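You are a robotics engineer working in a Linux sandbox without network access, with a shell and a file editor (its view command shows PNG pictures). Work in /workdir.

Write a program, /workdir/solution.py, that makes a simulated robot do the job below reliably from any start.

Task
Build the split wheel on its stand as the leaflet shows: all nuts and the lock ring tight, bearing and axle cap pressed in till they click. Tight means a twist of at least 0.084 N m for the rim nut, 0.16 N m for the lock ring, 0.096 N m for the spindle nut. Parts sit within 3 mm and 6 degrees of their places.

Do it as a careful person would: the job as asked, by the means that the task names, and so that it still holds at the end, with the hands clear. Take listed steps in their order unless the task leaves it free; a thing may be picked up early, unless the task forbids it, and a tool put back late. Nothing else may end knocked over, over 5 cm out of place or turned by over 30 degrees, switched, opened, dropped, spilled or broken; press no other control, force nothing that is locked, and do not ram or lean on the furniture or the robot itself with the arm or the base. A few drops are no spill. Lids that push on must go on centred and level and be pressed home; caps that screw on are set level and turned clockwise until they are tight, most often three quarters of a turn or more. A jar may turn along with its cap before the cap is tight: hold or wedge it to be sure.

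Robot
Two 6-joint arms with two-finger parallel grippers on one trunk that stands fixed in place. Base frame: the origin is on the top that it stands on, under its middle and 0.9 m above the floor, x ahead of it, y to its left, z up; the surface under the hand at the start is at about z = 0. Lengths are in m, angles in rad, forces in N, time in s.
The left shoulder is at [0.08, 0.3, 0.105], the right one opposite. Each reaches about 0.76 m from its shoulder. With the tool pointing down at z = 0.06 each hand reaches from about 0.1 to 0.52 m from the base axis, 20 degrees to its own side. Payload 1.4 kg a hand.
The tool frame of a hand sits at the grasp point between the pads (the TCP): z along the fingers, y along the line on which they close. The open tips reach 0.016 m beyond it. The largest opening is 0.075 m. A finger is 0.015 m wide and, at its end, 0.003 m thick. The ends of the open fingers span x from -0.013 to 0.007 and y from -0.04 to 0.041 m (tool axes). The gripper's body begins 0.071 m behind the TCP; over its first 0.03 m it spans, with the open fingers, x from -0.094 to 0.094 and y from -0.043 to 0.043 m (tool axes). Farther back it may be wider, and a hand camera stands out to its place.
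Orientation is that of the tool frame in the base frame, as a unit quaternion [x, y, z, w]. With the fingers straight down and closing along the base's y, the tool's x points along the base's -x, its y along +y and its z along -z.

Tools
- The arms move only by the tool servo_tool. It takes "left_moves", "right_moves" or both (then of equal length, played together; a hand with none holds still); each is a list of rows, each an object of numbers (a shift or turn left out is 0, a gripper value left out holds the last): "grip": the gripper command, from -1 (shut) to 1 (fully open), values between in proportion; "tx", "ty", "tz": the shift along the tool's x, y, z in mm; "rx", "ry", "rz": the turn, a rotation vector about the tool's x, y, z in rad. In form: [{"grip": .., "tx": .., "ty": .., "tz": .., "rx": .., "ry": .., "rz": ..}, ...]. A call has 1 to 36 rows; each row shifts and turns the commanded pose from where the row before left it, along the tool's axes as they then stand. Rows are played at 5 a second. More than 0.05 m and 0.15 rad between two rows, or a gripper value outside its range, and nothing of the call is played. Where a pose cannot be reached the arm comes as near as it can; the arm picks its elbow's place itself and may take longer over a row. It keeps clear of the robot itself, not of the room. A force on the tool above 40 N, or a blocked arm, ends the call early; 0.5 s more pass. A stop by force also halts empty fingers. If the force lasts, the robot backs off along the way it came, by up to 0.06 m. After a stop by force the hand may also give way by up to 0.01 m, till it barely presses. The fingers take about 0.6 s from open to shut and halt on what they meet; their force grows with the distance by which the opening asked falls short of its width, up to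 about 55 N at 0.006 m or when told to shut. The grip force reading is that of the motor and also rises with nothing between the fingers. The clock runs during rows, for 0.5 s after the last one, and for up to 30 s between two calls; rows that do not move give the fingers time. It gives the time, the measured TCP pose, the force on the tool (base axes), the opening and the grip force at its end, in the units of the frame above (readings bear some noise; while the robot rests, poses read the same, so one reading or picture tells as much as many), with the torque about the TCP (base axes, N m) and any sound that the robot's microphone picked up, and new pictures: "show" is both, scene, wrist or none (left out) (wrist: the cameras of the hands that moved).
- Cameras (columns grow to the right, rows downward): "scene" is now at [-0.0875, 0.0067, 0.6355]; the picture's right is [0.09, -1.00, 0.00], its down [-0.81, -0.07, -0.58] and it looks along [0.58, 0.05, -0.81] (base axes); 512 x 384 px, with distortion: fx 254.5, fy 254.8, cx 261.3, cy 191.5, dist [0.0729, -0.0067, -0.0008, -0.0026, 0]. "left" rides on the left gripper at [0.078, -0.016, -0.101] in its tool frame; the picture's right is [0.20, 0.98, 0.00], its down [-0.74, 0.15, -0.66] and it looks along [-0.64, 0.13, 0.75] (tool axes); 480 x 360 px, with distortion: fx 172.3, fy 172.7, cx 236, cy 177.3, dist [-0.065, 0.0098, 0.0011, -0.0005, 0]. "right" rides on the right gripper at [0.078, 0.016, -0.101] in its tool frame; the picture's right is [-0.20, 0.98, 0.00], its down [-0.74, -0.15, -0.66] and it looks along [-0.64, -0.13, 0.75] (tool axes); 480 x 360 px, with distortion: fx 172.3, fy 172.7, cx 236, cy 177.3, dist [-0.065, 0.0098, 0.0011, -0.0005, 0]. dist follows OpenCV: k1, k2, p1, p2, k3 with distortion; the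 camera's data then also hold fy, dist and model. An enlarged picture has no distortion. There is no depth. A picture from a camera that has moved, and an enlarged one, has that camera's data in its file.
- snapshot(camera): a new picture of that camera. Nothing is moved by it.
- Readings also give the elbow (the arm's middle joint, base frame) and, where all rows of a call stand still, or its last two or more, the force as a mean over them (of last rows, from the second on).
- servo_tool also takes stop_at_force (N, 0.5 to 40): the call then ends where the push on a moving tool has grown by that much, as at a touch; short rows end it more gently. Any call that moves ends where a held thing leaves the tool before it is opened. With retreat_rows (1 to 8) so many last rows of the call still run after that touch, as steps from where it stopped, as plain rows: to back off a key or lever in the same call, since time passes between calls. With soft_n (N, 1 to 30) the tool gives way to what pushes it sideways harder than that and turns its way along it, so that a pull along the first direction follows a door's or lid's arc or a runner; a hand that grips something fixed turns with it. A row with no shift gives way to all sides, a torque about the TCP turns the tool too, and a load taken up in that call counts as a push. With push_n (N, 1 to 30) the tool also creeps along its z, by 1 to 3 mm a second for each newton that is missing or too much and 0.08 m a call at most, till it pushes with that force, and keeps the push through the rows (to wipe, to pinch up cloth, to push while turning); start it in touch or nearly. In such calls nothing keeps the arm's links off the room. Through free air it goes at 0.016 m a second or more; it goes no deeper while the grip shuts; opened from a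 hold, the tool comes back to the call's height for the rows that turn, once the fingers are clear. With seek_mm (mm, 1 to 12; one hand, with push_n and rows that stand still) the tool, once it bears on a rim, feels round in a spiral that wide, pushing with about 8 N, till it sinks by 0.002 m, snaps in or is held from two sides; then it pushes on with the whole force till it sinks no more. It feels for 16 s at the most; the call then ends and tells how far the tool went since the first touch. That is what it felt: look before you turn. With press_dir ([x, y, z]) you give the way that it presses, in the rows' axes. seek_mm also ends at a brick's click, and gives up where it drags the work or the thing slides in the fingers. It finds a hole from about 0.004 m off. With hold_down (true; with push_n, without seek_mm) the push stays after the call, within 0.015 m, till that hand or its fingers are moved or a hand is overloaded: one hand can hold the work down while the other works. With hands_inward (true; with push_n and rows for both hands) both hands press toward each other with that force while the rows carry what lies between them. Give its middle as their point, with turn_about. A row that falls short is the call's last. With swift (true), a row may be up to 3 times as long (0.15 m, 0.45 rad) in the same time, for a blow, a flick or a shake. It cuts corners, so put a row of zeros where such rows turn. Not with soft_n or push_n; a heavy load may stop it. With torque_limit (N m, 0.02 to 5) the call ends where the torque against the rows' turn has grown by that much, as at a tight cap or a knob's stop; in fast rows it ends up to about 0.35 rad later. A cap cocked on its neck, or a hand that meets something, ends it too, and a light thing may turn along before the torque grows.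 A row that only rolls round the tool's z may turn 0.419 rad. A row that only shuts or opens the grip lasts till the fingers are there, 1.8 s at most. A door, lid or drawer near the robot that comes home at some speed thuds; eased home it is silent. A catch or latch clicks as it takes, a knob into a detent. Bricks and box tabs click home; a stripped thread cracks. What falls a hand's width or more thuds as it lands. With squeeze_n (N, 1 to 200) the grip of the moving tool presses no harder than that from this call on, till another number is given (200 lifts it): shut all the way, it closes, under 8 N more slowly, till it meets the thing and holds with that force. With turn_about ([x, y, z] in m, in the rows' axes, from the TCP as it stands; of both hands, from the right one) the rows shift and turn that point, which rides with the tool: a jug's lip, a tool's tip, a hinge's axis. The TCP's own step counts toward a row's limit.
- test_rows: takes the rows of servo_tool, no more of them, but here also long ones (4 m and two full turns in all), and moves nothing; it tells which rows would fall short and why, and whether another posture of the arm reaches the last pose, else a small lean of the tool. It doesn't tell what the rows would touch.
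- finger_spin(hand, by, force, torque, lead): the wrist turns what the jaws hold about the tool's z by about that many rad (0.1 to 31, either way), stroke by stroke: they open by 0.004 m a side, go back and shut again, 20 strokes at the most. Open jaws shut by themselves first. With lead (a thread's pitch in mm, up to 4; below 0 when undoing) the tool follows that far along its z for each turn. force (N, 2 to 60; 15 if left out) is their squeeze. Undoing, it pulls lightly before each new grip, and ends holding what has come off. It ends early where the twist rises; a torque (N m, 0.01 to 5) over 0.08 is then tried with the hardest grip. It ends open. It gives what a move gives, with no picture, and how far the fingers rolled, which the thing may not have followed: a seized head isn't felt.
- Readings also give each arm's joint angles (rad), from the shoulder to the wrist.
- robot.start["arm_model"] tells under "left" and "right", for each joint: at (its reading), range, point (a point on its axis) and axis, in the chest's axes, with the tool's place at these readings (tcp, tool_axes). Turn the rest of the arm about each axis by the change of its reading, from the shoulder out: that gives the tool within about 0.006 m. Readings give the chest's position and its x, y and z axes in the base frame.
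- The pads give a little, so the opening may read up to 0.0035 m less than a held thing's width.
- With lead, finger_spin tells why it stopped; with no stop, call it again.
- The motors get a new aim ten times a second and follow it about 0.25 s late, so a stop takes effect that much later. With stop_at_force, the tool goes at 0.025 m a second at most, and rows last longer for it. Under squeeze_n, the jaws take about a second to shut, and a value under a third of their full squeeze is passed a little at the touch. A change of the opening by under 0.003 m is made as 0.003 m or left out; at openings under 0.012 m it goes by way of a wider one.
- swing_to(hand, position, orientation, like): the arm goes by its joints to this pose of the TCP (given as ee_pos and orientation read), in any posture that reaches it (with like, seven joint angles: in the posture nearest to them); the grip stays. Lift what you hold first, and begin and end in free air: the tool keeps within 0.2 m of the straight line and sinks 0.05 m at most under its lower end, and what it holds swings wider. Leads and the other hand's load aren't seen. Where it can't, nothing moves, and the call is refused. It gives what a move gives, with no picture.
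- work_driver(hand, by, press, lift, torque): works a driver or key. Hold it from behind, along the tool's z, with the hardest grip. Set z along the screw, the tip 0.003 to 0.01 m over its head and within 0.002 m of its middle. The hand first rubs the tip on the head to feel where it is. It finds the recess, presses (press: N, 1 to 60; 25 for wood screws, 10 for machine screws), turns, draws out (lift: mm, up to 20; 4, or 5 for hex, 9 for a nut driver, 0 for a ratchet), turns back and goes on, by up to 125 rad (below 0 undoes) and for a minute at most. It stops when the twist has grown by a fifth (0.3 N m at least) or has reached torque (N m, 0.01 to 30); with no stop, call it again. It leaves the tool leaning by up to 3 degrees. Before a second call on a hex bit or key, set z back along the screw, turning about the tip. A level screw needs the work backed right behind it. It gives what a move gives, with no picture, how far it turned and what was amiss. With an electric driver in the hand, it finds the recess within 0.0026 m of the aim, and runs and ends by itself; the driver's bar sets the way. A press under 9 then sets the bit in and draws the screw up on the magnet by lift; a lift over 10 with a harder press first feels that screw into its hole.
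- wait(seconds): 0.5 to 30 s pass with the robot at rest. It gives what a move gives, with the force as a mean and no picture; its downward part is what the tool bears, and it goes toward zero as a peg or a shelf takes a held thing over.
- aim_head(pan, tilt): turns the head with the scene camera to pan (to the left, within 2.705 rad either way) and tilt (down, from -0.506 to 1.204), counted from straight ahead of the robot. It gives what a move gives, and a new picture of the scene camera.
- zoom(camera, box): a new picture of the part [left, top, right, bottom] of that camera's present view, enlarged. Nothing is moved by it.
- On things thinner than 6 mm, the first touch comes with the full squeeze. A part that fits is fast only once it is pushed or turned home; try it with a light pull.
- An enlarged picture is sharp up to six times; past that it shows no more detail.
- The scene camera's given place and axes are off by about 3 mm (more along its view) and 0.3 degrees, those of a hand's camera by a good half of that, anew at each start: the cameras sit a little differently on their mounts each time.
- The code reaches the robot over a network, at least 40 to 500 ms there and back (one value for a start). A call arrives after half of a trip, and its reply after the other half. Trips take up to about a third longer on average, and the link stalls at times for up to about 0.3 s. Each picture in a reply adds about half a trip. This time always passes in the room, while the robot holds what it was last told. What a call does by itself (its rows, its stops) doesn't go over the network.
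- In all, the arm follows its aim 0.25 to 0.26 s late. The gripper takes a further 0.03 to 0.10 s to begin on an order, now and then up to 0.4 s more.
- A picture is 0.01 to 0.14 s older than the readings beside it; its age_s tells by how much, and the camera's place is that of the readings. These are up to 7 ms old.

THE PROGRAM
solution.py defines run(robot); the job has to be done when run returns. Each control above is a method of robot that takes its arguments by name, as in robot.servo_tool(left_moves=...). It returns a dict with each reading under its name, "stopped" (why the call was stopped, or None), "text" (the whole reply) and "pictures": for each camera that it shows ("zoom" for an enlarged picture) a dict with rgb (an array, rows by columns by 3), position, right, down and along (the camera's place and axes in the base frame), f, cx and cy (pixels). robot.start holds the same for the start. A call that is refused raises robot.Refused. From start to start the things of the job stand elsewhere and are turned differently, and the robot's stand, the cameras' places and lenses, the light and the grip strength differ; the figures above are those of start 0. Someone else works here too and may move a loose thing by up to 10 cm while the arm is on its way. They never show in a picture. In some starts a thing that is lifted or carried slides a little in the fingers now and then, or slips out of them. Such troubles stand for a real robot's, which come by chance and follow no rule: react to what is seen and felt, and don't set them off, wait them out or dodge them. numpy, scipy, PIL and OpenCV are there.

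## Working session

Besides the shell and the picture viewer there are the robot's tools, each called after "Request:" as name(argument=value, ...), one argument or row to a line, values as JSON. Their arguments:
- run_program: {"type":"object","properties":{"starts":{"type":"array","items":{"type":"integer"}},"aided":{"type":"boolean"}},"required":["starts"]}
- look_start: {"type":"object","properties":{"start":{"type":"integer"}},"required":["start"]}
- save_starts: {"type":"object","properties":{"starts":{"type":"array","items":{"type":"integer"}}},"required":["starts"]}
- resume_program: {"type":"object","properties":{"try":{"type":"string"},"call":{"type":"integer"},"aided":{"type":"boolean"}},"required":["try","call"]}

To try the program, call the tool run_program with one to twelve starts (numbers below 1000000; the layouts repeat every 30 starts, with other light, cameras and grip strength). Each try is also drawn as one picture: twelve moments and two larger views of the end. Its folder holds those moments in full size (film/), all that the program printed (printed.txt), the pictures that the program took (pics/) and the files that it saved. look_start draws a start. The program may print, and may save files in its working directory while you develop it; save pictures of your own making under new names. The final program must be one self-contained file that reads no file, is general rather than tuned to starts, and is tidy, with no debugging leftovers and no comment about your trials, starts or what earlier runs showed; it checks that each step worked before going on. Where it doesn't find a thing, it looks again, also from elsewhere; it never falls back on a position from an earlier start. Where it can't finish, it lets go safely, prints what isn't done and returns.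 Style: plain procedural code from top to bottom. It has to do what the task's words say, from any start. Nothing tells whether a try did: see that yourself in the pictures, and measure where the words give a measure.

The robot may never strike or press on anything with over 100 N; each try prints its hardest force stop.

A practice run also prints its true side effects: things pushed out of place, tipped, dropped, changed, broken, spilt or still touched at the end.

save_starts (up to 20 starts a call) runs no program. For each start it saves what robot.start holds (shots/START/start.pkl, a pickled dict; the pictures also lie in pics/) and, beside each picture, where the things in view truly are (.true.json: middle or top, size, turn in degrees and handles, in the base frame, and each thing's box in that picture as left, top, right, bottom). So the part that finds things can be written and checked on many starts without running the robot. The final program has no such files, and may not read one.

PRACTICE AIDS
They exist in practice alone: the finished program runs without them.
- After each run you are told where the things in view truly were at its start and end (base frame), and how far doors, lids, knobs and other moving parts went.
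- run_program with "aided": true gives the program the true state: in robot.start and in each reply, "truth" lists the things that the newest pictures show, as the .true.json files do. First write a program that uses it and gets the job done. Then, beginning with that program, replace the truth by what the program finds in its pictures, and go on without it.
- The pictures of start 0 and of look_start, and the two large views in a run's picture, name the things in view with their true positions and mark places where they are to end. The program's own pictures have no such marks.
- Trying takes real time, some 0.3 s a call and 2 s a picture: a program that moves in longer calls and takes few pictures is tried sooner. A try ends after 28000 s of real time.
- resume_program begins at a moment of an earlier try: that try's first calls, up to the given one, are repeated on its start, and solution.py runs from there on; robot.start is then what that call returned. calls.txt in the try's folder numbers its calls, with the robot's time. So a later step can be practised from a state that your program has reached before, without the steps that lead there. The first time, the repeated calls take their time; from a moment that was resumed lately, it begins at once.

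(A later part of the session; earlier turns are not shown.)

```bash
cd /workdir; sed -n 194,330p runs/023_start0/log.txt | cut -c1-260
```

```text
  81  144.2 CHECKPOINT rim nut
  81  144.2 RELOCATE rim nut
  81  144.2  =plan_lift rim nut -> None  
  81  144.2  =plan_nudge rim nut -> nudge right [378.2 15.6 35.2] yaw 18 lean 58 by [0.00 -39.0 0.00] sink 6.0 blind 0 cost 16.1  8.5s
  81  144.2  NUDGE rim nut nudge right [378.2 15.6 35.2] yaw 18 lean 58 by [0.00 -39.0 0.00] sink 6.0 blind 0 cost 16.1
  81  144.2   CALL_UP right
  81  144.2    PARK left
  82  157.7      > l 14  F [0.50 0.70 0.10] Tq [0.01 -0.02 0.00] w 74.9 gf 0.0 z 170.6 q5,7 [1.4 -0.01]  
  82  157.7     =travel left [170.0 470.0 170.0] yaw 57 0.075 -> None miss [-1.9 -0.67 -0.14 -0.14 0.07 0.02] lag [-2.0 -0.65 -0.14] 
  83  157.7    =calibrate_mount right -> True  
  83  157.7    LOOK_FROM_AFAR right [313.2 94.9 59.0] 0.5
  84  163.5      > r 20  F [-0.60 -2.4 -1.8] Tq [0.03 0.02 -0.01] w 74.9 gf 0.0 z 151.3 q5,7 [1.4 0.57]  
  84  163.5     =travel right [235.3 63.8 149.5] yaw 30 -> None miss [0.07 1.4 -1.8 -0.14 0.09 0.02] lag [0.07 1.4 -1.8] 
  85  163.5     look m=0.82 n=583 dtool [2.8 1.8 -0.66 -1.2 -1.5 -1.7]  
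  85  163.5    LOOK_FROM_AFAR right [313.2 94.9 59.0] -0.5
  86  167.6      > r 11  F [0.70 0.40 0.50] Tq [-0.05 -0.02 -0.02] w 74.9 gf 0.1 z 147.4 q5,7 [1.3 -0.36]  
  86  167.6     =travel right [280.1 17.9 149.5] yaw 75 -> None miss [0.83 0.22 2.2 0.49 -0.17 0.23] lag [0.85 0.23 2.2] 
  87  167.6     look m=0.88 n=618 dtool [-2.3 2.2 -0.36 -0.53 0.14 -0.07]  
  87  167.6   LOOK_FROM_AFAR right [381.3 26.7 9.0] 0.7008
  88  172.0     > r 13  F [1.7 0.00 -0.20] Tq [0.00 0.05 0.01] w 74.9 gf 0.0 z 126.6 q5,7 [1.2 0.65]  
  88  172.0    =travel right [268.9 13.5 126.8] yaw 15 -> None miss [0.53 0.03 1.1 0.24 -0.28 -0.45] lag [0.52 0.04 1.1] 
  89  172.0    look m=0.82 n=525 dtool [0.47 0.47 0.38 0.14 0.03 0.00]  
  90  176.6    > r 14  F [0.40 0.20 -0.30] Tq [0.04 -0.01 0.01] w 0.0 gf 40.9 z 60.5 q5,7 [-0.34 0.70]  
  90  176.6   =travel right [357.1 -10.8 56.7] yaw 18 0 -> None miss [0.18 0.43 -1.3 0.13 0.37 0.04] lag [0.15 0.43 -1.3] 
  90  176.6   HOME_IN right rim nut 2 2 2
  91  176.6    look m=0.81 n=406 dtool [-0.18 -1.7 0.96 0.00 -0.09 0.04] | rim nut m=0.95 n=105 d [0.14 0.77 -0.00 0.00 0.00 0.16] TRUTH [381.0 24.0 14.0] t0 y-76.0  
  92  179.3     > r 8  F [-0.50 0.00 0.30] Tq [-0.02 -0.02 -0.01] w 0.0 gf 41.0 z 58.3 q5,7 [-0.35 0.71]  
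  92  179.3    =move right [357.3 -10.0 56.7] yaw 18 {'run_up': np.True_} -> None miss [-0.64 -1.3 -0.09 -0.07 -0.30 0.26] lag [-0.49 -0.88 -1.4] 
  93  179.3    look m=0.85 n=399 dtool [-0.48 0.08 -0.20 0.04 0.06 0.05] | rim nut m=0.95 n=98 d [-0.03 -0.16 -0.03 0.00 0.00 -0.78] TRUTH [381.0 24.0 14.0] t0 y-76.0  
  94  182.4    > r 10  F [-1.1 -1.8 1.2] Tq [0.05 0.01 0.01] w 0.0 gf 40.8 z 35.8 q5,7 [-0.43 0.72]  
  94  182.4   =move right [378.3 16.2 35.2] yaw 18 0.005 -> None miss [1.8 2.5 0.95 0.09 -0.11 -0.01] lag [1.3 1.4 -0.51] 
  95  183.8    > r 4  F [-0.50 0.90 0.80] Tq [0.02 0.02 0.01] w 0.0 gf 41.5 z 32.9 q5,7 [-0.47 0.72]  
  95  183.8   =move right [378.3 16.2 29.2] yaw 18 -> None miss [-0.62 0.66 -2.2 -0.32 0.32 -0.09] lag [-1.1 -0.38 -3.6] 
  96  186.4    > r 10  F [0.40 0.40 0.10] Tq [0.00 -0.06 0.00] w 0.0 gf 40.4 z 29.1 q5,7 [-0.46 0.66]  
  96  186.4   =move right [378.3 -22.8 29.2] yaw 18 0.005 -> None miss [-0.60 0.40 1.7 0.04 -0.04 0.16] lag [-1.3 -0.57 0.42] 
  97  188.7    > r 8  F [-0.50 0.60 -1.1] Tq [0.01 -0.04 -0.01] w 0.0 gf 40.5 z 53.1 q5,7 [-0.35 0.63]  
  97  188.7   =move right [357.8 -49.5 52.0] yaw 17 -> None miss [-0.50 -0.37 0.70 0.05 -0.01 -0.11] lag [-1.2 -1.1 -0.56] 
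  97  188.7 LOCATE rim nut rim nut
  98  188.7  look m=0.87 n=446 dtool [0.21 -0.32 0.23 0.18 0.44 -0.21]  
  98  188.7  find rim nut [383.4 10.4 15.3] yaw 92 lean 90 TRUTH [383.0 12.0 16.0] t90 y75.0 1.8s
  98  188.7 RELOCATE rim nut
  98  188.7  =plan_lift rim nut -> None  
  98  188.7  =plan_nudge rim nut -> nudge right [383.3 11.0 41.7] yaw 3 lean 28 by [0.00 -24.0 0.00] sink 6.0 blind 0 cost 13.7  2.7s
  98  188.7  NUDGE rim nut nudge right [383.3 11.0 41.7] yaw 3 lean 28 by [0.00 -24.0 0.00] sink 6.0 blind 0 cost 13.7
  98  188.7   CALL_UP right
  98  188.7    PARK left
  99  197.2    > r 10  F [-0.50 0.80 0.80] Tq [-0.02 0.03 0.00] w 0.0 gf 41.3 z 80.5 q5,7 [0.62 0.68]  
  99  197.2   =travel right [367.2 0.92 76.9] yaw 3 0 -> None miss [0.05 -0.33 -2.9 -0.47 0.28 -0.27] lag [0.04 -0.29 -2.9] 
  99  197.2   HOME_IN right rim nut 2 2 2
 100  197.2    look m=0.77 n=212 dtool [1.1 -0.47 -0.32 0.00 0.00 0.00] | rim nut m=0.78 n=91 d [-0.38 0.06 0.02 0.00 -0.00 0.41] TRUTH [383.0 12.0 16.0] t90 y75.0  
 101  199.8     > r 8  F [0.50 -0.30 0.20] Tq [-0.02 -0.02 0.00] w 0.0 gf 41.0 z 78.4 q5,7 [0.63 0.69]  
 101  199.8    =move right [366.8 0.98 76.9] yaw 3 {'run_up': np.True_} -> None miss [-0.17 0.79 -0.51 0.26 -0.02 0.65] lag [-0.12 0.45 -3.4] 
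 102  199.8    look m=0.84 n=223 dtool [-0.98 1.4 -0.14 0.01 0.10 0.02] | rim nut m=0.77 n=87 d [0.06 -0.01 -0.00 -0.00 -0.00 -0.06] TRUTH [383.0 12.0 16.0] t90 y75.0  
 103  203.1    > r 11  F [-1.3 -0.30 -0.20] Tq [-0.02 0.00 -0.02] w 0.0 gf 40.9 z 40.7 q5,7 [0.52 0.67]  
 103  203.1   =move right [382.9 11.0 41.7] yaw 3 0.005 -> None miss [0.49 -0.12 2.2 0.30 -0.30 -0.08] lag [0.11 0.09 -1.4] 
 104  204.5    > r 4  F [-0.50 -0.70 4.1] Tq [-0.09 0.02 -0.04] w 0.0 gf 40.5 z 40.4 q5,7 [0.50 0.67]  
 104  204.5   =move right [382.9 11.0 35.7] yaw 3 -> None miss [-1.2 -1.2 -3.5 -0.14 0.06 -0.24] lag [-1.6 -1.0 -7.1] 
 105  206.5    > r 7  F [1.7 1.0 0.30] Tq [0.03 -0.01 -0.02] w 0.0 gf 40.9 z 31.6 q5,7 [0.46 0.63]  
 105  206.5   =move right [382.9 -13.0 35.7] yaw 3 0.005 -> None miss [0.83 -2.1 5.3 -0.15 -0.72 -0.57] lag [0.41 -1.9 1.9] 
 106  208.7    > r 8  F [0.40 -0.20 -0.20] Tq [-0.01 -0.04 0.00] w 0.0 gf 41.2 z 63.9 q5,7 [0.57 0.62]  
 106  208.7   =move right [366.6 -21.2 68.7] yaw 4 -> None miss [0.22 1.5 6.1 0.44 -0.41 -0.33] lag [0.02 1.8 2.8] 
 106  208.7 LOCATE rim nut rim nut
 107  208.7  look m=0.86 n=301 dtool [0.15 -0.82 0.35 0.03 -0.01 -0.11]  
 107  208.7  find rim nut [383.0 10.0 15.5] yaw 93 lean 90 TRUTH [383.0 12.0 16.0] t90 y139.0 1.1s
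 107  208.7 RELOCATE rim nut
 107  208.7  =plan_lift rim nut -> None  
 107  208.7  =plan_nudge rim nut -> nudge right [382.8 10.6 41.9] yaw 3 lean 28 by [0.00 -24.0 0.00] sink 6.0 blind 0 cost 13.7  3.3s
 107  208.7  NUDGE rim nut nudge right [382.8 10.6 41.9] yaw 3 lean 28 by [0.00 -24.0 0.00] sink 6.0 blind 0 cost 13.7
 107  208.7   CALL_UP right
 107  208.7    PARK left
 108  215.9    > r 4  F [-0.80 -0.50 -0.60] Tq [0.06 0.02 -0.02] w 0.0 gf 40.8 z 77.8 q5,7 [0.62 0.68]  
 108  215.9   =travel right [366.7 0.55 77.1] yaw 3 0 -> None miss [0.22 1.6 0.30 -0.20 -0.03 0.01] lag [0.20 1.6 0.27] 
 108  215.9   HOME_IN right rim nut 2 2 2
 109  215.9    look m=0.78 n=209 dtool [0.82 -0.53 -0.14 -0.00 -0.00 -0.03] | rim nut m=0.80 n=92 d [-0.14 0.52 0.02 0.00 -0.00 -0.02] TRUTH [383.0 12.0 16.0] t90 y139.0  
 110  218.7     > r 9  F [-0.30 -0.60 -0.50] Tq [-0.04 0.00 -0.03] w 0.0 gf 40.5 z 80.5 q5,7 [0.63 0.69]  
 110  218.7    =move right [366.5 1.1 77.2] yaw 3 {'run_up': np.True_} -> None miss [0.33 -1.9 -2.3 -0.13 0.22 0.21] lag [0.50 -0.32 -2.0] 
 111  218.7    look m=0.80 n=223 dtool [-0.86 1.1 -0.05 -0.00 0.04 0.05] | rim nut m=0.75 n=85 d [0.06 -0.15 0.00 0.00 0.00 -0.03] TRUTH [383.0 12.0 16.0] t90 y139.0  
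 112  221.4     > r 8  F [-1.9 -0.50 -0.10] Tq [-0.01 0.01 -0.04] w 0.0 gf 40.6 z 77.5 q5,7 [0.62 0.68]  
 112  221.4    =move right [366.6 0.92 77.2] yaw 3 {'run_up': np.True_} -> None miss [-0.03 -0.23 0.73 0.47 0.16 0.16] lag [0.46 -0.57 -1.2] 
 113  221.4    look m=0.84 n=221 dtool [-0.11 0.44 -0.22 0.01 0.04 0.02] | rim nut m=0.77 n=88 d [-0.17 0.03 -0.00 0.00 -0.00 -0.08] TRUTH [383.0 12.0 16.0] t90 y139.0  
 114  224.4    > r 10  F [-0.10 0.70 -0.20] Tq [0.00 -0.03 -0.01] w 0.0 gf 40.6 z 43.7 q5,7 [0.52 0.67]  
 114  224.4   =move right [382.5 11.0 41.9] yaw 3 0.005 -> None miss [-0.44 0.05 -0.34 -0.04 -0.10 -0.23] lag [0.01 -0.68 -1.6] 
 115  226.0    > r 4  F [-0.70 1.7 1.5] Tq [-0.04 0.02 0.01] w 0.0 gf 41.1 z 40.6 q5,7 [0.50 0.67]  
 115  226.0   =move right [382.5 11.0 35.9] yaw 3 -> None miss [-0.40 0.12 -3.3 -0.16 -0.11 -0.25] lag [-0.00 -0.57 -4.5] 
 116  228.0    > r 7  F [1.0 0.60 -0.50] Tq [-0.03 -0.01 -0.03] w 0.0 gf 41.1 z 34.1 q5,7 [0.46 0.63]  
 116  228.0   =move right [382.5 -13.0 35.9] yaw 3 0.005 -> None miss [-0.17 -0.20 3.3 -0.01 -0.45 -0.25] lag [0.14 -0.88 2.1] 
 117  230.2    > r 8  F [-0.60 0.00 -0.50] Tq [-0.03 0.01 0.00] w 0.0 gf 40.8 z 67.2 q5,7 [0.58 0.63]  
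 117  230.2   =move right [366.9 -22.9 71.0] yaw 3 -> None miss [0.35 1.3 5.2 0.14 -0.45 -0.04] lag [0.71 0.79 4.1] 
 117  230.2 LOCATE rim nut rim nut
 118  230.2  look m=0.87 n=301 dtool [0.24 -1.3 0.65 -0.03 -0.03 -0.09]  
 118  230.2  find rim nut [382.9 10.1 15.5] yaw 92 lean 90 TRUTH [383.0 12.0 16.0] t90 y139.0 1.0s
 118  230.2 RELOCATE rim nut
 118  230.2  =plan_lift rim nut -> None  
 118  230.2  =plan_nudge rim nut -> nudge right [382.7 10.7 41.9] yaw 3 lean 28 by [0.00 -24.0 0.00] sink 6.0 blind 0 cost 13.7  3.6s
 118  230.2  NUDGE rim nut nudge right [382.7 10.7 41.9] yaw 3 lean 28 by [0.00 -24.0 0.00] sink 6.0 blind 0 cost 13.7
 118  230.2   CALL_UP right
 118  230.2    PARK left
 119  237.5    > r 4  F [-0.20 0.20 0.90] Tq [0.02 -0.03 -0.01] w 0.0 gf 40.6 z 79.2 q5,7 [0.62 0.68]  
 119  237.5   =travel right [366.6 0.62 77.1] yaw 3 0 -> None miss [0.14 0.92 -1.0 -0.09 -0.06 0.04] lag [0.13 0.94 -1.1] 
 119  237.5   HOME_IN right rim nut 2 2 2
 120  237.5    look m=0.75 n=215 dtool [0.82 -0.53 -0.10 -0.00 -0.00 -0.03] | rim nut m=0.76 n=91 d [-0.13 0.51 0.01 -0.00 0.00 0.30] TRUTH [383.0 12.0 16.0] t90 y139.0  
 121  240.8    > r 11  F [0.50 0.00 -0.60] Tq [0.02 0.06 0.01] w 0.0 gf 41.0 z 44.0 q5,7 [0.52 0.68]  
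 121  240.8   =move right [382.5 11.2 41.9] yaw 3 0.005 -> None miss [0.72 -0.72 -0.88 -0.22 0.04 0.16] lag [0.75 0.19 -2.0] 
 122  242.2    > r 4  F [0.40 0.00 2.1] Tq [-0.02 0.04 0.03] w 0.0 gf 41.3 z 40.4 q5,7 [0.50 0.68]  
 122  242.2   =move right [382.5 11.2 35.9] yaw 3 -> None miss [0.03 -1.7 -3.3 -0.34 0.03 0.14] lag [0.04 -0.80 -4.4] 
 123  244.2    > r 7  F [-0.50 0.70 -0.10] Tq [0.00 -0.02 0.00] w 0.0 gf 41.3 z 33.2 q5,7 [0.46 0.64]  
 123  244.2   =move right [382.5 -12.8 35.9] yaw 3 0.005 -> None miss [0.98 -2.1 3.9 0.20 -0.27 -0.01] lag [1.0 -1.3 2.8] 
 124  246.4    > r 8  F [1.9 0.20 -0.90] Tq [0.01 -0.01 0.04] w 0.0 gf 40.6 z 66.9 q5,7 [0.58 0.64]  
 124  246.4   =move right [365.6 -20.6 70.3] yaw 3 -> None miss [0.31 0.33 4.6 0.40 -0.19 -0.18] lag [0.45 1.2 3.5] 
 124  246.4 LOCATE rim nut rim nut
 125  246.4  look m=0.91 n=293 dtool [-0.25 -0.45 0.45 0.02 0.02 -0.14]  
 125  246.4  find rim nut [382.9 10.3 15.5] yaw 93 lean 90 TRUTH [383.0 12.0 16.0] t90 y75.0 1.2s
 125  246.4 RELOCATE rim nut
 125  246.4  =plan_lift rim nut -> None  
 125  246.4  =plan_nudge rim nut -> nudge right [382.6 10.9 41.9] yaw 3 lean 28 by [0.00 -24.0 0.00] sink 6.0 blind 0 cost 13.6  3.5s
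 125  246.4  NUDGE rim nut nudge right [382.6 10.9 41.9] yaw 3 lean 28 by [0.00 -24.0 0.00] sink 6.0 blind 0 cost 13.6
 125  246.4   CALL_UP right
 125  246.4    PARK left
 126  253.9    > r 4  F [-1.0 -1.6 -1.2] Tq [0.01 -0.04 0.05] w 0.0 gf 41.1 z 77.8 q5,7 [0.62 0.68]  
 126  253.9   =travel right [366.5 0.85 77.1] yaw 3 0 -> None miss [0.84 0.93 0.27 0.11 -0.02 -0.18] lag [0.82 0.92 0.27] 
 126  253.9   HOME_IN right rim nut 2 2 2
 127  253.9    look m=0.79 n=211 dtool [0.48 -0.30 -0.37 -0.01 0.03 -0.00] | rim nut m=0.74 n=89 d [0.04 0.38 0.01 -0.00 0.00 0.15] TRUTH [383.0 12.0 16.0] t90 y75.0  
 128  257.2    > r 11  F [-0.50 -0.20 -0.30] Tq [0.01 -0.01 -0.02] w 0.0 gf 40.7 z 45.4 q5,7 [0.51 0.68]  
 128  257.2   =move right [382.6 11.3 41.9] yaw 3 0.005 -> None miss [-0.17 -0.40 -2.1 -0.28 0.38 -0.08] lag [0.66 0.56 -1.9] 
 129  258.6    > r 4  F [0.20 0.40 0.90] Tq [-0.05 0.01 0.00] w 0.0 gf 40.7 z 40.6 q5,7 [0.49 0.68]  
 129  258.6   =move right [382.6 11.3 35.9] yaw 3 -> None miss [-1.0 -0.89 -3.3 -0.42 0.37 0.01] lag [-0.23 0.09 -3.1] 
 130  260.6    > r 7  F [1.1 1.4 -0.50] Tq [-0.01 -0.02 -0.01] w 0.0 gf 40.8 z 36.2 q5,7 [0.47 0.64]  
 130  260.6   =move right [382.6 -12.7 35.9] yaw 3 0.005 -> None miss [-0.61 -2.1 1.1 0.01 -0.13 0.40] lag [0.28 -1.2 1.3] 
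 131  262.9    > r 8  F [-0.20 0.10 -1.0] Tq [-0.01 -0.02 0.02] w 0.0 gf 41.0 z 70.4 q5,7 [0.59 0.65]  
 131  262.9   =move right [367.2 -20.5 73.1] yaw 3 -> None miss [-0.43 -0.19 4.0 0.17 -0.17 -0.23] lag [0.41 0.70 4.3] 
 131  262.9 LOCATE rim nut rim nut
 132  262.9  look m=0.88 n=292 dtool [-0.32 -0.28 0.68 0.00 -0.00 -0.13]  
 132  262.9  find rim nut [382.8 4.5 9.0] yaw -2 lean 0 TRUTH [383.0 1.0 14.0] t180 y86.0 0.4s
 132  262.9 RELOCATE rim nut
 132  262.9  =plan_lift rim nut -> plan left cost 15.2 pitch 20  
 132  262.9  TAKE rim nut plan left cost 15.2 pitch 20
 132  262.9   CALL_UP left
```

```bash
cd /workdir; cat src/d_look.py; cat src/c_arm.py
```

```text
# ---------------------------------------------------------------- looking with a hand's camera

def standing(world, ignore=()):
    """The parts whose places are known and that no hand holds."""
    return [part for part in world.parts if part.state not in ("lost", "held") and all(part is not p for p in ignore)]


def take_picture(world, arm, points, least):
    camera = modelled_tool(arm) @ arm.mount
    reply = ask(world, "zoom", camera=arm.name, box=zoom_box(arm.lens, camera, points, least))
    return view_of(reply["pictures"]["zoom"], camera)


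def match_view(world, arm, view, part, doubt, slack):
    """Fits the tool, the parts around and, within its doubt, one wanted part to a view. Changes nothing."""
    tool = viewer_at(modelled_tool(arm), tool_doubt(arm, arm.q, slack), arm)
    view.pose = tool.pose @ tool.mount
    fits = [fit_of(p.kind, p.pose, p.doubt) for p in standing(world, [part])
            if length(project(view, p.pose[None, :3, 3])[0] - view.centre) < 2.5 * view.f]
    fits += [fit_of(part.kind, part.pose, doubt, free=True)] if part else []
    lay_on(view, tool, fits, [])
    count = sum(fit.count for fit in fits)
    return Thing(tool=tool, fits=fits, slack=slack, count=count,
                 match=sum(fit.match * fit.count for fit in fits) / max(count, 1),
                 sure=any(fit.count > 30 and fit.match > 0.75 and not fit.free for fit in fits))


def grip_doubt(arm, slide, aside, tilt):
    """The covariance of the held part's pose: it slides down and swivels about the pinch more than aside."""
    tool, kind = tool_pose(arm), arm.held.kind
    closing, lever = tool[:3, 1], held_pose(arm)[:3, 3] - carried(tool, PINCH[None])[0]
    level = unit(np.cross(closing, UP))
    shifts = [UP * slide * MM, closing * 0.3 * MM, level * (aside * MM + 0.02 * max(radius_of(kind) - 14 * MM, 0))]
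    turns = [closing * tilt * DEG, level * tilt * DEG / 3, UP * tilt * DEG * (period_of(kind) > 0)]
    ways = np.block([[np.array(shifts), np.zeros((3, 3))], [np.cross(turns, lever), np.array(turns)]])
    return ways.T @ ways


def follow_grip(world, arm, view):
    """Finds how the held part now lies in the fingers, and returns that fit.

    One camera hardly tells its distance, so a larger move is believed only where it matches clearly better.
    """
    tool, best = viewer_at(tool_pose(arm), spread(), arm), None
    tool.load = []
    for freedom in ((0.7, 0, 1.2), (3, 0, 5), (3, 3, 10)):
        fit = fit_of(arm.held.kind, held_pose(arm), grip_doubt(arm, *freedom), free=True)
        fit.expected, fit.moved = (fit.pose, True) if best else (tool.pose @ arm.anchor, False)
        lay_on(view, tool, [fit], standing(world))
        if best is None or fit.match > best.match + 0.12:
            best = fit
        if best.match > 0.75:
            break
    if best.count > 15 and best.match > 0.4:
        arm.grip = inverse(tool.pose) @ best.pose
        arm.anchor = arm.grip if best.moved else arm.anchor
    return best


def sight_to_load(arm):
    return unit((held_pose(arm) - tool_pose(arm) @ arm.mount)[:3, 3])


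def correct_height(arm, height):
    """Takes in how high a small held part is by touch, and shifts it along the camera's line of sight to there."""
    rise, sight = height - held_pose(arm)[2, 3], sight_to_load(arm)
    if radius_of(arm.held.kind) < 30 * MM and abs(rise) < 4 * MM:
        arm.grip = arm.anchor = inverse(tool_pose(arm)) @ pose(sight * rise / sight[2]) @ held_pose(arm)


def look(world, arm, part=None, doubt=None, about=None, least=100):
    """Looks at a part, at the held part and about further points, and takes in what matched.

    Returns the view, which tells whether the hand found its bearings in it and whether the part was seen.
    """
    margin = 12 * MM + 2 * np.sqrt(np.trace(tool_doubt(arm, arm.q)[:2, :2]))
    points = [] if about is None else [about]
    if part:
        points.append(box_about(part.pose, radius_of(part.kind) + margin, height_of(part.kind)))
    if arm.held:
        points.append(box_about(held_pose(arm), radius_of(arm.held.kind) + 4 * MM, height_of(arm.held.kind)))
    view = take_picture(world, arm, np.vstack(points), least)
    found = match_view(world, arm, view, part, doubt, 0.0002)
    if found.count > 150 and found.match < 0.5 and not found.sure:
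        wider = match_view(world, arm, view, part, doubt, 0.15)
        found = wider if wider.match > max(found.match + 0.15, 0.55) else found
    view.placed = found.sure or (found.count > 30 and found.match > 0.45)
    if view.placed:
        learn_tool(arm, found.tool, found.slack)
    view.seen = bool(part) and found.fits[-1].count > 15 and found.fits[-1].match > 0.52
    if view.seen:
        part.pose = pose(tool_pose(arm)[:3, 3] - found.tool.pose[:3, 3]) @ found.fits[-1].pose
    if arm.held:
        follow_grip(world, arm, view)
    view.viewer, view.gain = viewer_at(tool_pose(arm), spread(), arm), arm.gain
    view.pose = view.viewer.pose @ arm.mount
    return view


def fingertip_pixel(view, tip, root):
    """The end of the dark finger that points from root to about tip, in pixels."""
    light = view.rgb.max(2)
    pixels = np.stack(np.indices(light.shape)[::-1], -1)
    near = length(pixels - tip) < 1.5 * length(tip - root)
    dark = near & (light <= np.percentile(light[near], [3, 60]).mean())
    labels = cv2.connectedComponents(dark.astype(np.uint8))[1]
    finger = pixels[labels == np.argmax(np.bincount(labels[dark]))]
    ahead = finger @ unit(tip - root)
    return finger[ahead > ahead.max() - 3].mean(0)


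def calibrate_mount(world, arm):
    """Finds where the hand's camera truly sits, from its view of the two fingertips. Returns whether it could."""
    tips, roots = (np.array([(7 * MM, side * (arm.width / 2 + out), z) for side in (1, -1)])
                   for out, z in ((1.3 * MM, TIP), (2.5 * MM, 2 * MM)))
    view = take_picture(world, arm, carried(modelled_tool(arm), np.vstack([tips * 1.3, roots * [1, 1.3, -5]])), 100)
    view.pose = arm.mount
    pixels = np.array([fingertip_pixel(view, *pair) for pair in zip(project(view, tips), project(view, roots))])
    rays = np.c_[(pixels - view.centre) / view.f, [1, 1]] @ arm.mount[:3, :3].T
    depths = np.linalg.lstsq(rays.T * [1, -1], tips[0] - tips[1], rcond=None)[0]
    eyes = tips - depths[:, None] * rays
    if length(eyes[0] - eyes[1]) > 1.2 * MM or length(eyes.mean(0) - arm.mount[:3, 3]) > 8 * MM:
        return False
    arm.mount = pose(eyes.mean(0) - arm.mount[:3, 3]) @ arm.mount
    return True


# ---------------------------------------------------------------- the arm and its calibration

JOINTS = [0, 1, 3, 4, 5, 6]
ELBOW_BEND = 30 * DEG  # the least that keeps the arm short of its full stretch
STIFFNESS = np.array([80, 80, 80, 20, 10, 10])  # of each joint, in N m/rad


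def ask(world, control, **arguments):
    """Calls a control of the robot, and counts the clicks that it hears."""
    try:
        reply = getattr(world.robot, control)(**arguments)
    except world.robot.Refused as refusal:
        raise Setback(f"the robot refused: {refusal}") from refusal
    heard = reply["text"].partition("heard")[2]
    world.clicks += "snap" in heard or "click" in heard
    return reply


def turned_about(point, turns, shifts=0.0):
    """The motions of turning about a point by rows of rotation vectors, and then shifting."""
    T = np.tile(np.eye(4), (len(turns), 1, 1))
    T[:, :3, :3] = Rotation.from_rotvec(np.array(turns)).as_matrix()
    T[:, :3, 3] = point - T[:, :3, :3] @ point + shifts
    return T


def links(arm, q, errors=None):
    """For rows of joint angles: the motion of each link from the model's posture, and the tool's pose.

    The errors hold a small step for each joint and the tool, and how far three joints sag under their lever.
    """
    q = np.atleast_2d(q)
    T, chain = np.eye(4), []
    if errors is not None:
        errors = np.broadcast_to(errors, (len(q), 45))
        ideal, q = links(arm, q)[0], q.copy()
        wrist = carried(ideal[4], arm.points[5:])[:, 0]
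        for k in (1, 2, 3):
            lever = wrist - carried(ideal[k], arm.points[k:k + 1])[:, 0]
            q[:, k] += errors[:, 41 + k] * (length(lever[:, :2]) - 0.25 * (k < 3)) / 0.25
    for k, point in enumerate([*arm.points, arm.home[:3, 3]]):
        if errors is not None:
            T = T @ turned_about(point, errors[:, 6 * k + 3:6 * k + 6], errors[:, 6 * k:6 * k + 3])
        if k < 6:
            T = T @ turned_about(point, (q[:, k, None] - arm.rest[k]) * arm.axes[k])
            chain.append(T)
    return chain, T @ arm.home


def joint_effects(arm, chain, tool):
    """How each joint nudges the tool, for rows of postures."""
    axes = np.stack([T[:, :3, :3] @ axis for T, axis in zip(chain, arm.axes)], 1)
    points = np.stack([carried(T, point[None])[:, 0] for T, point in zip(chain, arm.points)], 1)
    return np.concatenate([np.cross(axes, tool[:, None, :3, 3] - points), axes], 2)


def joint_steps(arm, chain, tool, steps):
    """The turns of the joints that nudge the tool by the steps, for rows of postures."""
    J = joint_effects(arm, chain, tool)
    return np.linalg.solve(J @ np.swapaxes(J, 1, 2) + 1e-5 * np.eye(6), J @ steps[..., None])[..., 0]


def joints_for(arm, targets):
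    """Joint readings that truly bring the tool to each target, and how far they stay from their limits."""
    targets = np.reshape(targets, (-1, 4, 4))
    wrist = carried(targets, carried(inverse(arm.home), arm.points[5:]))[:, 0] - arm.points[0]
    bearing = np.arctan2(wrist[:, 1], wrist[:, 0])
    q = np.tile([0, 0.6, 1.2, 1.2, np.pi / 2, 0], (len(targets), 1))
    q[:, 0] = bearing * np.sign(arm.axes[0, 2])
    q[:, 5] = wrapped(np.arctan2(-targets[:, 0, 1], targets[:, 1, 1]) - bearing) * np.sign(arm.axes[5, 2])
    for _ in range(9):
        chain, tool = links(arm, q, arm.errors)
        miss = difference(targets, tool)
        if np.abs(miss).max() < 2e-5:
            break
        step = joint_steps(arm, chain, tool, miss)
        q += step / np.maximum(1, np.abs(step).max(1, keepdims=True) / 0.4)
    room = np.minimum(q - arm.limits[:, 0], arm.limits[:, 1] - q).min(1)
    return q, np.where(np.abs(miss).max(1) < 0.5 * MM, room, -1.0)


def note_readings(arm, reply):
    arm.reading = pose(reply[arm.name + "_ee_pos"], Rotation.from_quat(reply[arm.name + "_orientation"]).as_rotvec())
    arm.q = np.array(reply[arm.name + "_joint angles"])[JOINTS]
    arm.width = reply[arm.name + "_grip_width"]
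    arm.twist = reply[arm.name + "_torque"][2]


def make_arm(start, name):
    """An arm's model and state.

    aim: the commanded pose; lead: by how much the joints' commands must lead them; errors and doubt: the
    calibration and its covariance; play: what the last look showed beyond it; grip: the held part's pose
    in the tool frame; anchor: the same when the part last moved in the fingers; girth: how much more
    room than expected the robot wants round its upper arm; ways_back: the end of its last route, backward.
    """
    model, chest = start["arm_model"][name], pose(start["chest position"])
    chest[:3, :3] = np.array(start["chest axes"]).T
    home = pose(model["tcp"], Rotation.from_matrix(np.array(model["tool_axes"]).T).as_rotvec())
    arm = Thing(name=name, home=chest @ home, rest=np.array(model["at"])[JOINTS],
                limits=np.array(model["range"])[JOINTS], lens=start["pictures"][name],
                axes=unit(np.array(model["axis"])[JOINTS] @ chest[:3, :3].T),
                points=carried(chest, np.array(model["point"])[JOINTS]),
                parked=False, calibrated=False, mount_known=False, gain=1.0, girth=0.0, ways_back=[],
                errors=np.zeros(45), play=np.zeros(6), lead=np.zeros(6), held=None, grip=None, anchor=None)
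    arm.limits[2, 0] = ELBOW_BEND
    note_readings(arm, start)
    arm.aim, arm.mount = arm.reading, inverse(arm.reading) @ camera_pose(arm.lens)
    arm.doubt = np.zeros((45, 45))
    for k in range(7):
        block = spread(7, 5, 0.7, 0.7) if k == 0 else spread(1, 1, 0.25, 0.25)
        if k < 6:
            block[3:, 3:] += np.outer(arm.axes[k], arm.axes[k]) * (1.8 * DEG) ** 2
        arm.doubt[6 * k:6 * k + 6, 6 * k:6 * k + 6] = block
    arm.doubt[42:, 42:] = np.eye(3) * (0.6 * DEG) ** 2
    arm.first_doubt = arm.doubt
    return arm


def modelled_tool(arm):
    return links(arm, arm.q, arm.errors)[1][0] @ inverse(links(arm, arm.q)[1][0]) @ arm.reading


def tool_pose(arm):
    """Where the tool truly is."""
    return nudged(modelled_tool(arm), arm.play)


def held_pose(arm):
    return tool_pose(arm) @ arm.grip


def error_effects(arm, q):
    tools = links(arm, np.tile(q, (46, 1)), arm.errors + 1e-5 * np.eye(46, 45))[1]
    return difference(tools[:45], tools[45]).T / 1e-5


def tool_doubt(arm, q, slack=0.0):
    """The covariance of the modelled tool pose in a posture, with a share of the first doubt added."""
    effects = error_effects(arm, q)
    return effects @ (arm.doubt + slack * arm.first_doubt) @ effects.T + spread(0.6, 0.5, 0.15, 0.15)


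def learn_tool(arm, seen, slack):
    """Takes in a fit of the tool that began from modelled_tool and tool_doubt with that slack."""
    arm.doubt = arm.doubt + slack * arm.first_doubt
    gain = arm.doubt @ error_effects(arm, arm.q).T @ np.linalg.inv(seen.doubt)
    arm.errors = arm.errors + gain @ difference(seen.pose, seen.expected)
    arm.doubt = arm.doubt - gain @ (seen.doubt - seen.left) @ gain.T
    arm.play = difference(seen.pose, modelled_tool(arm))
```

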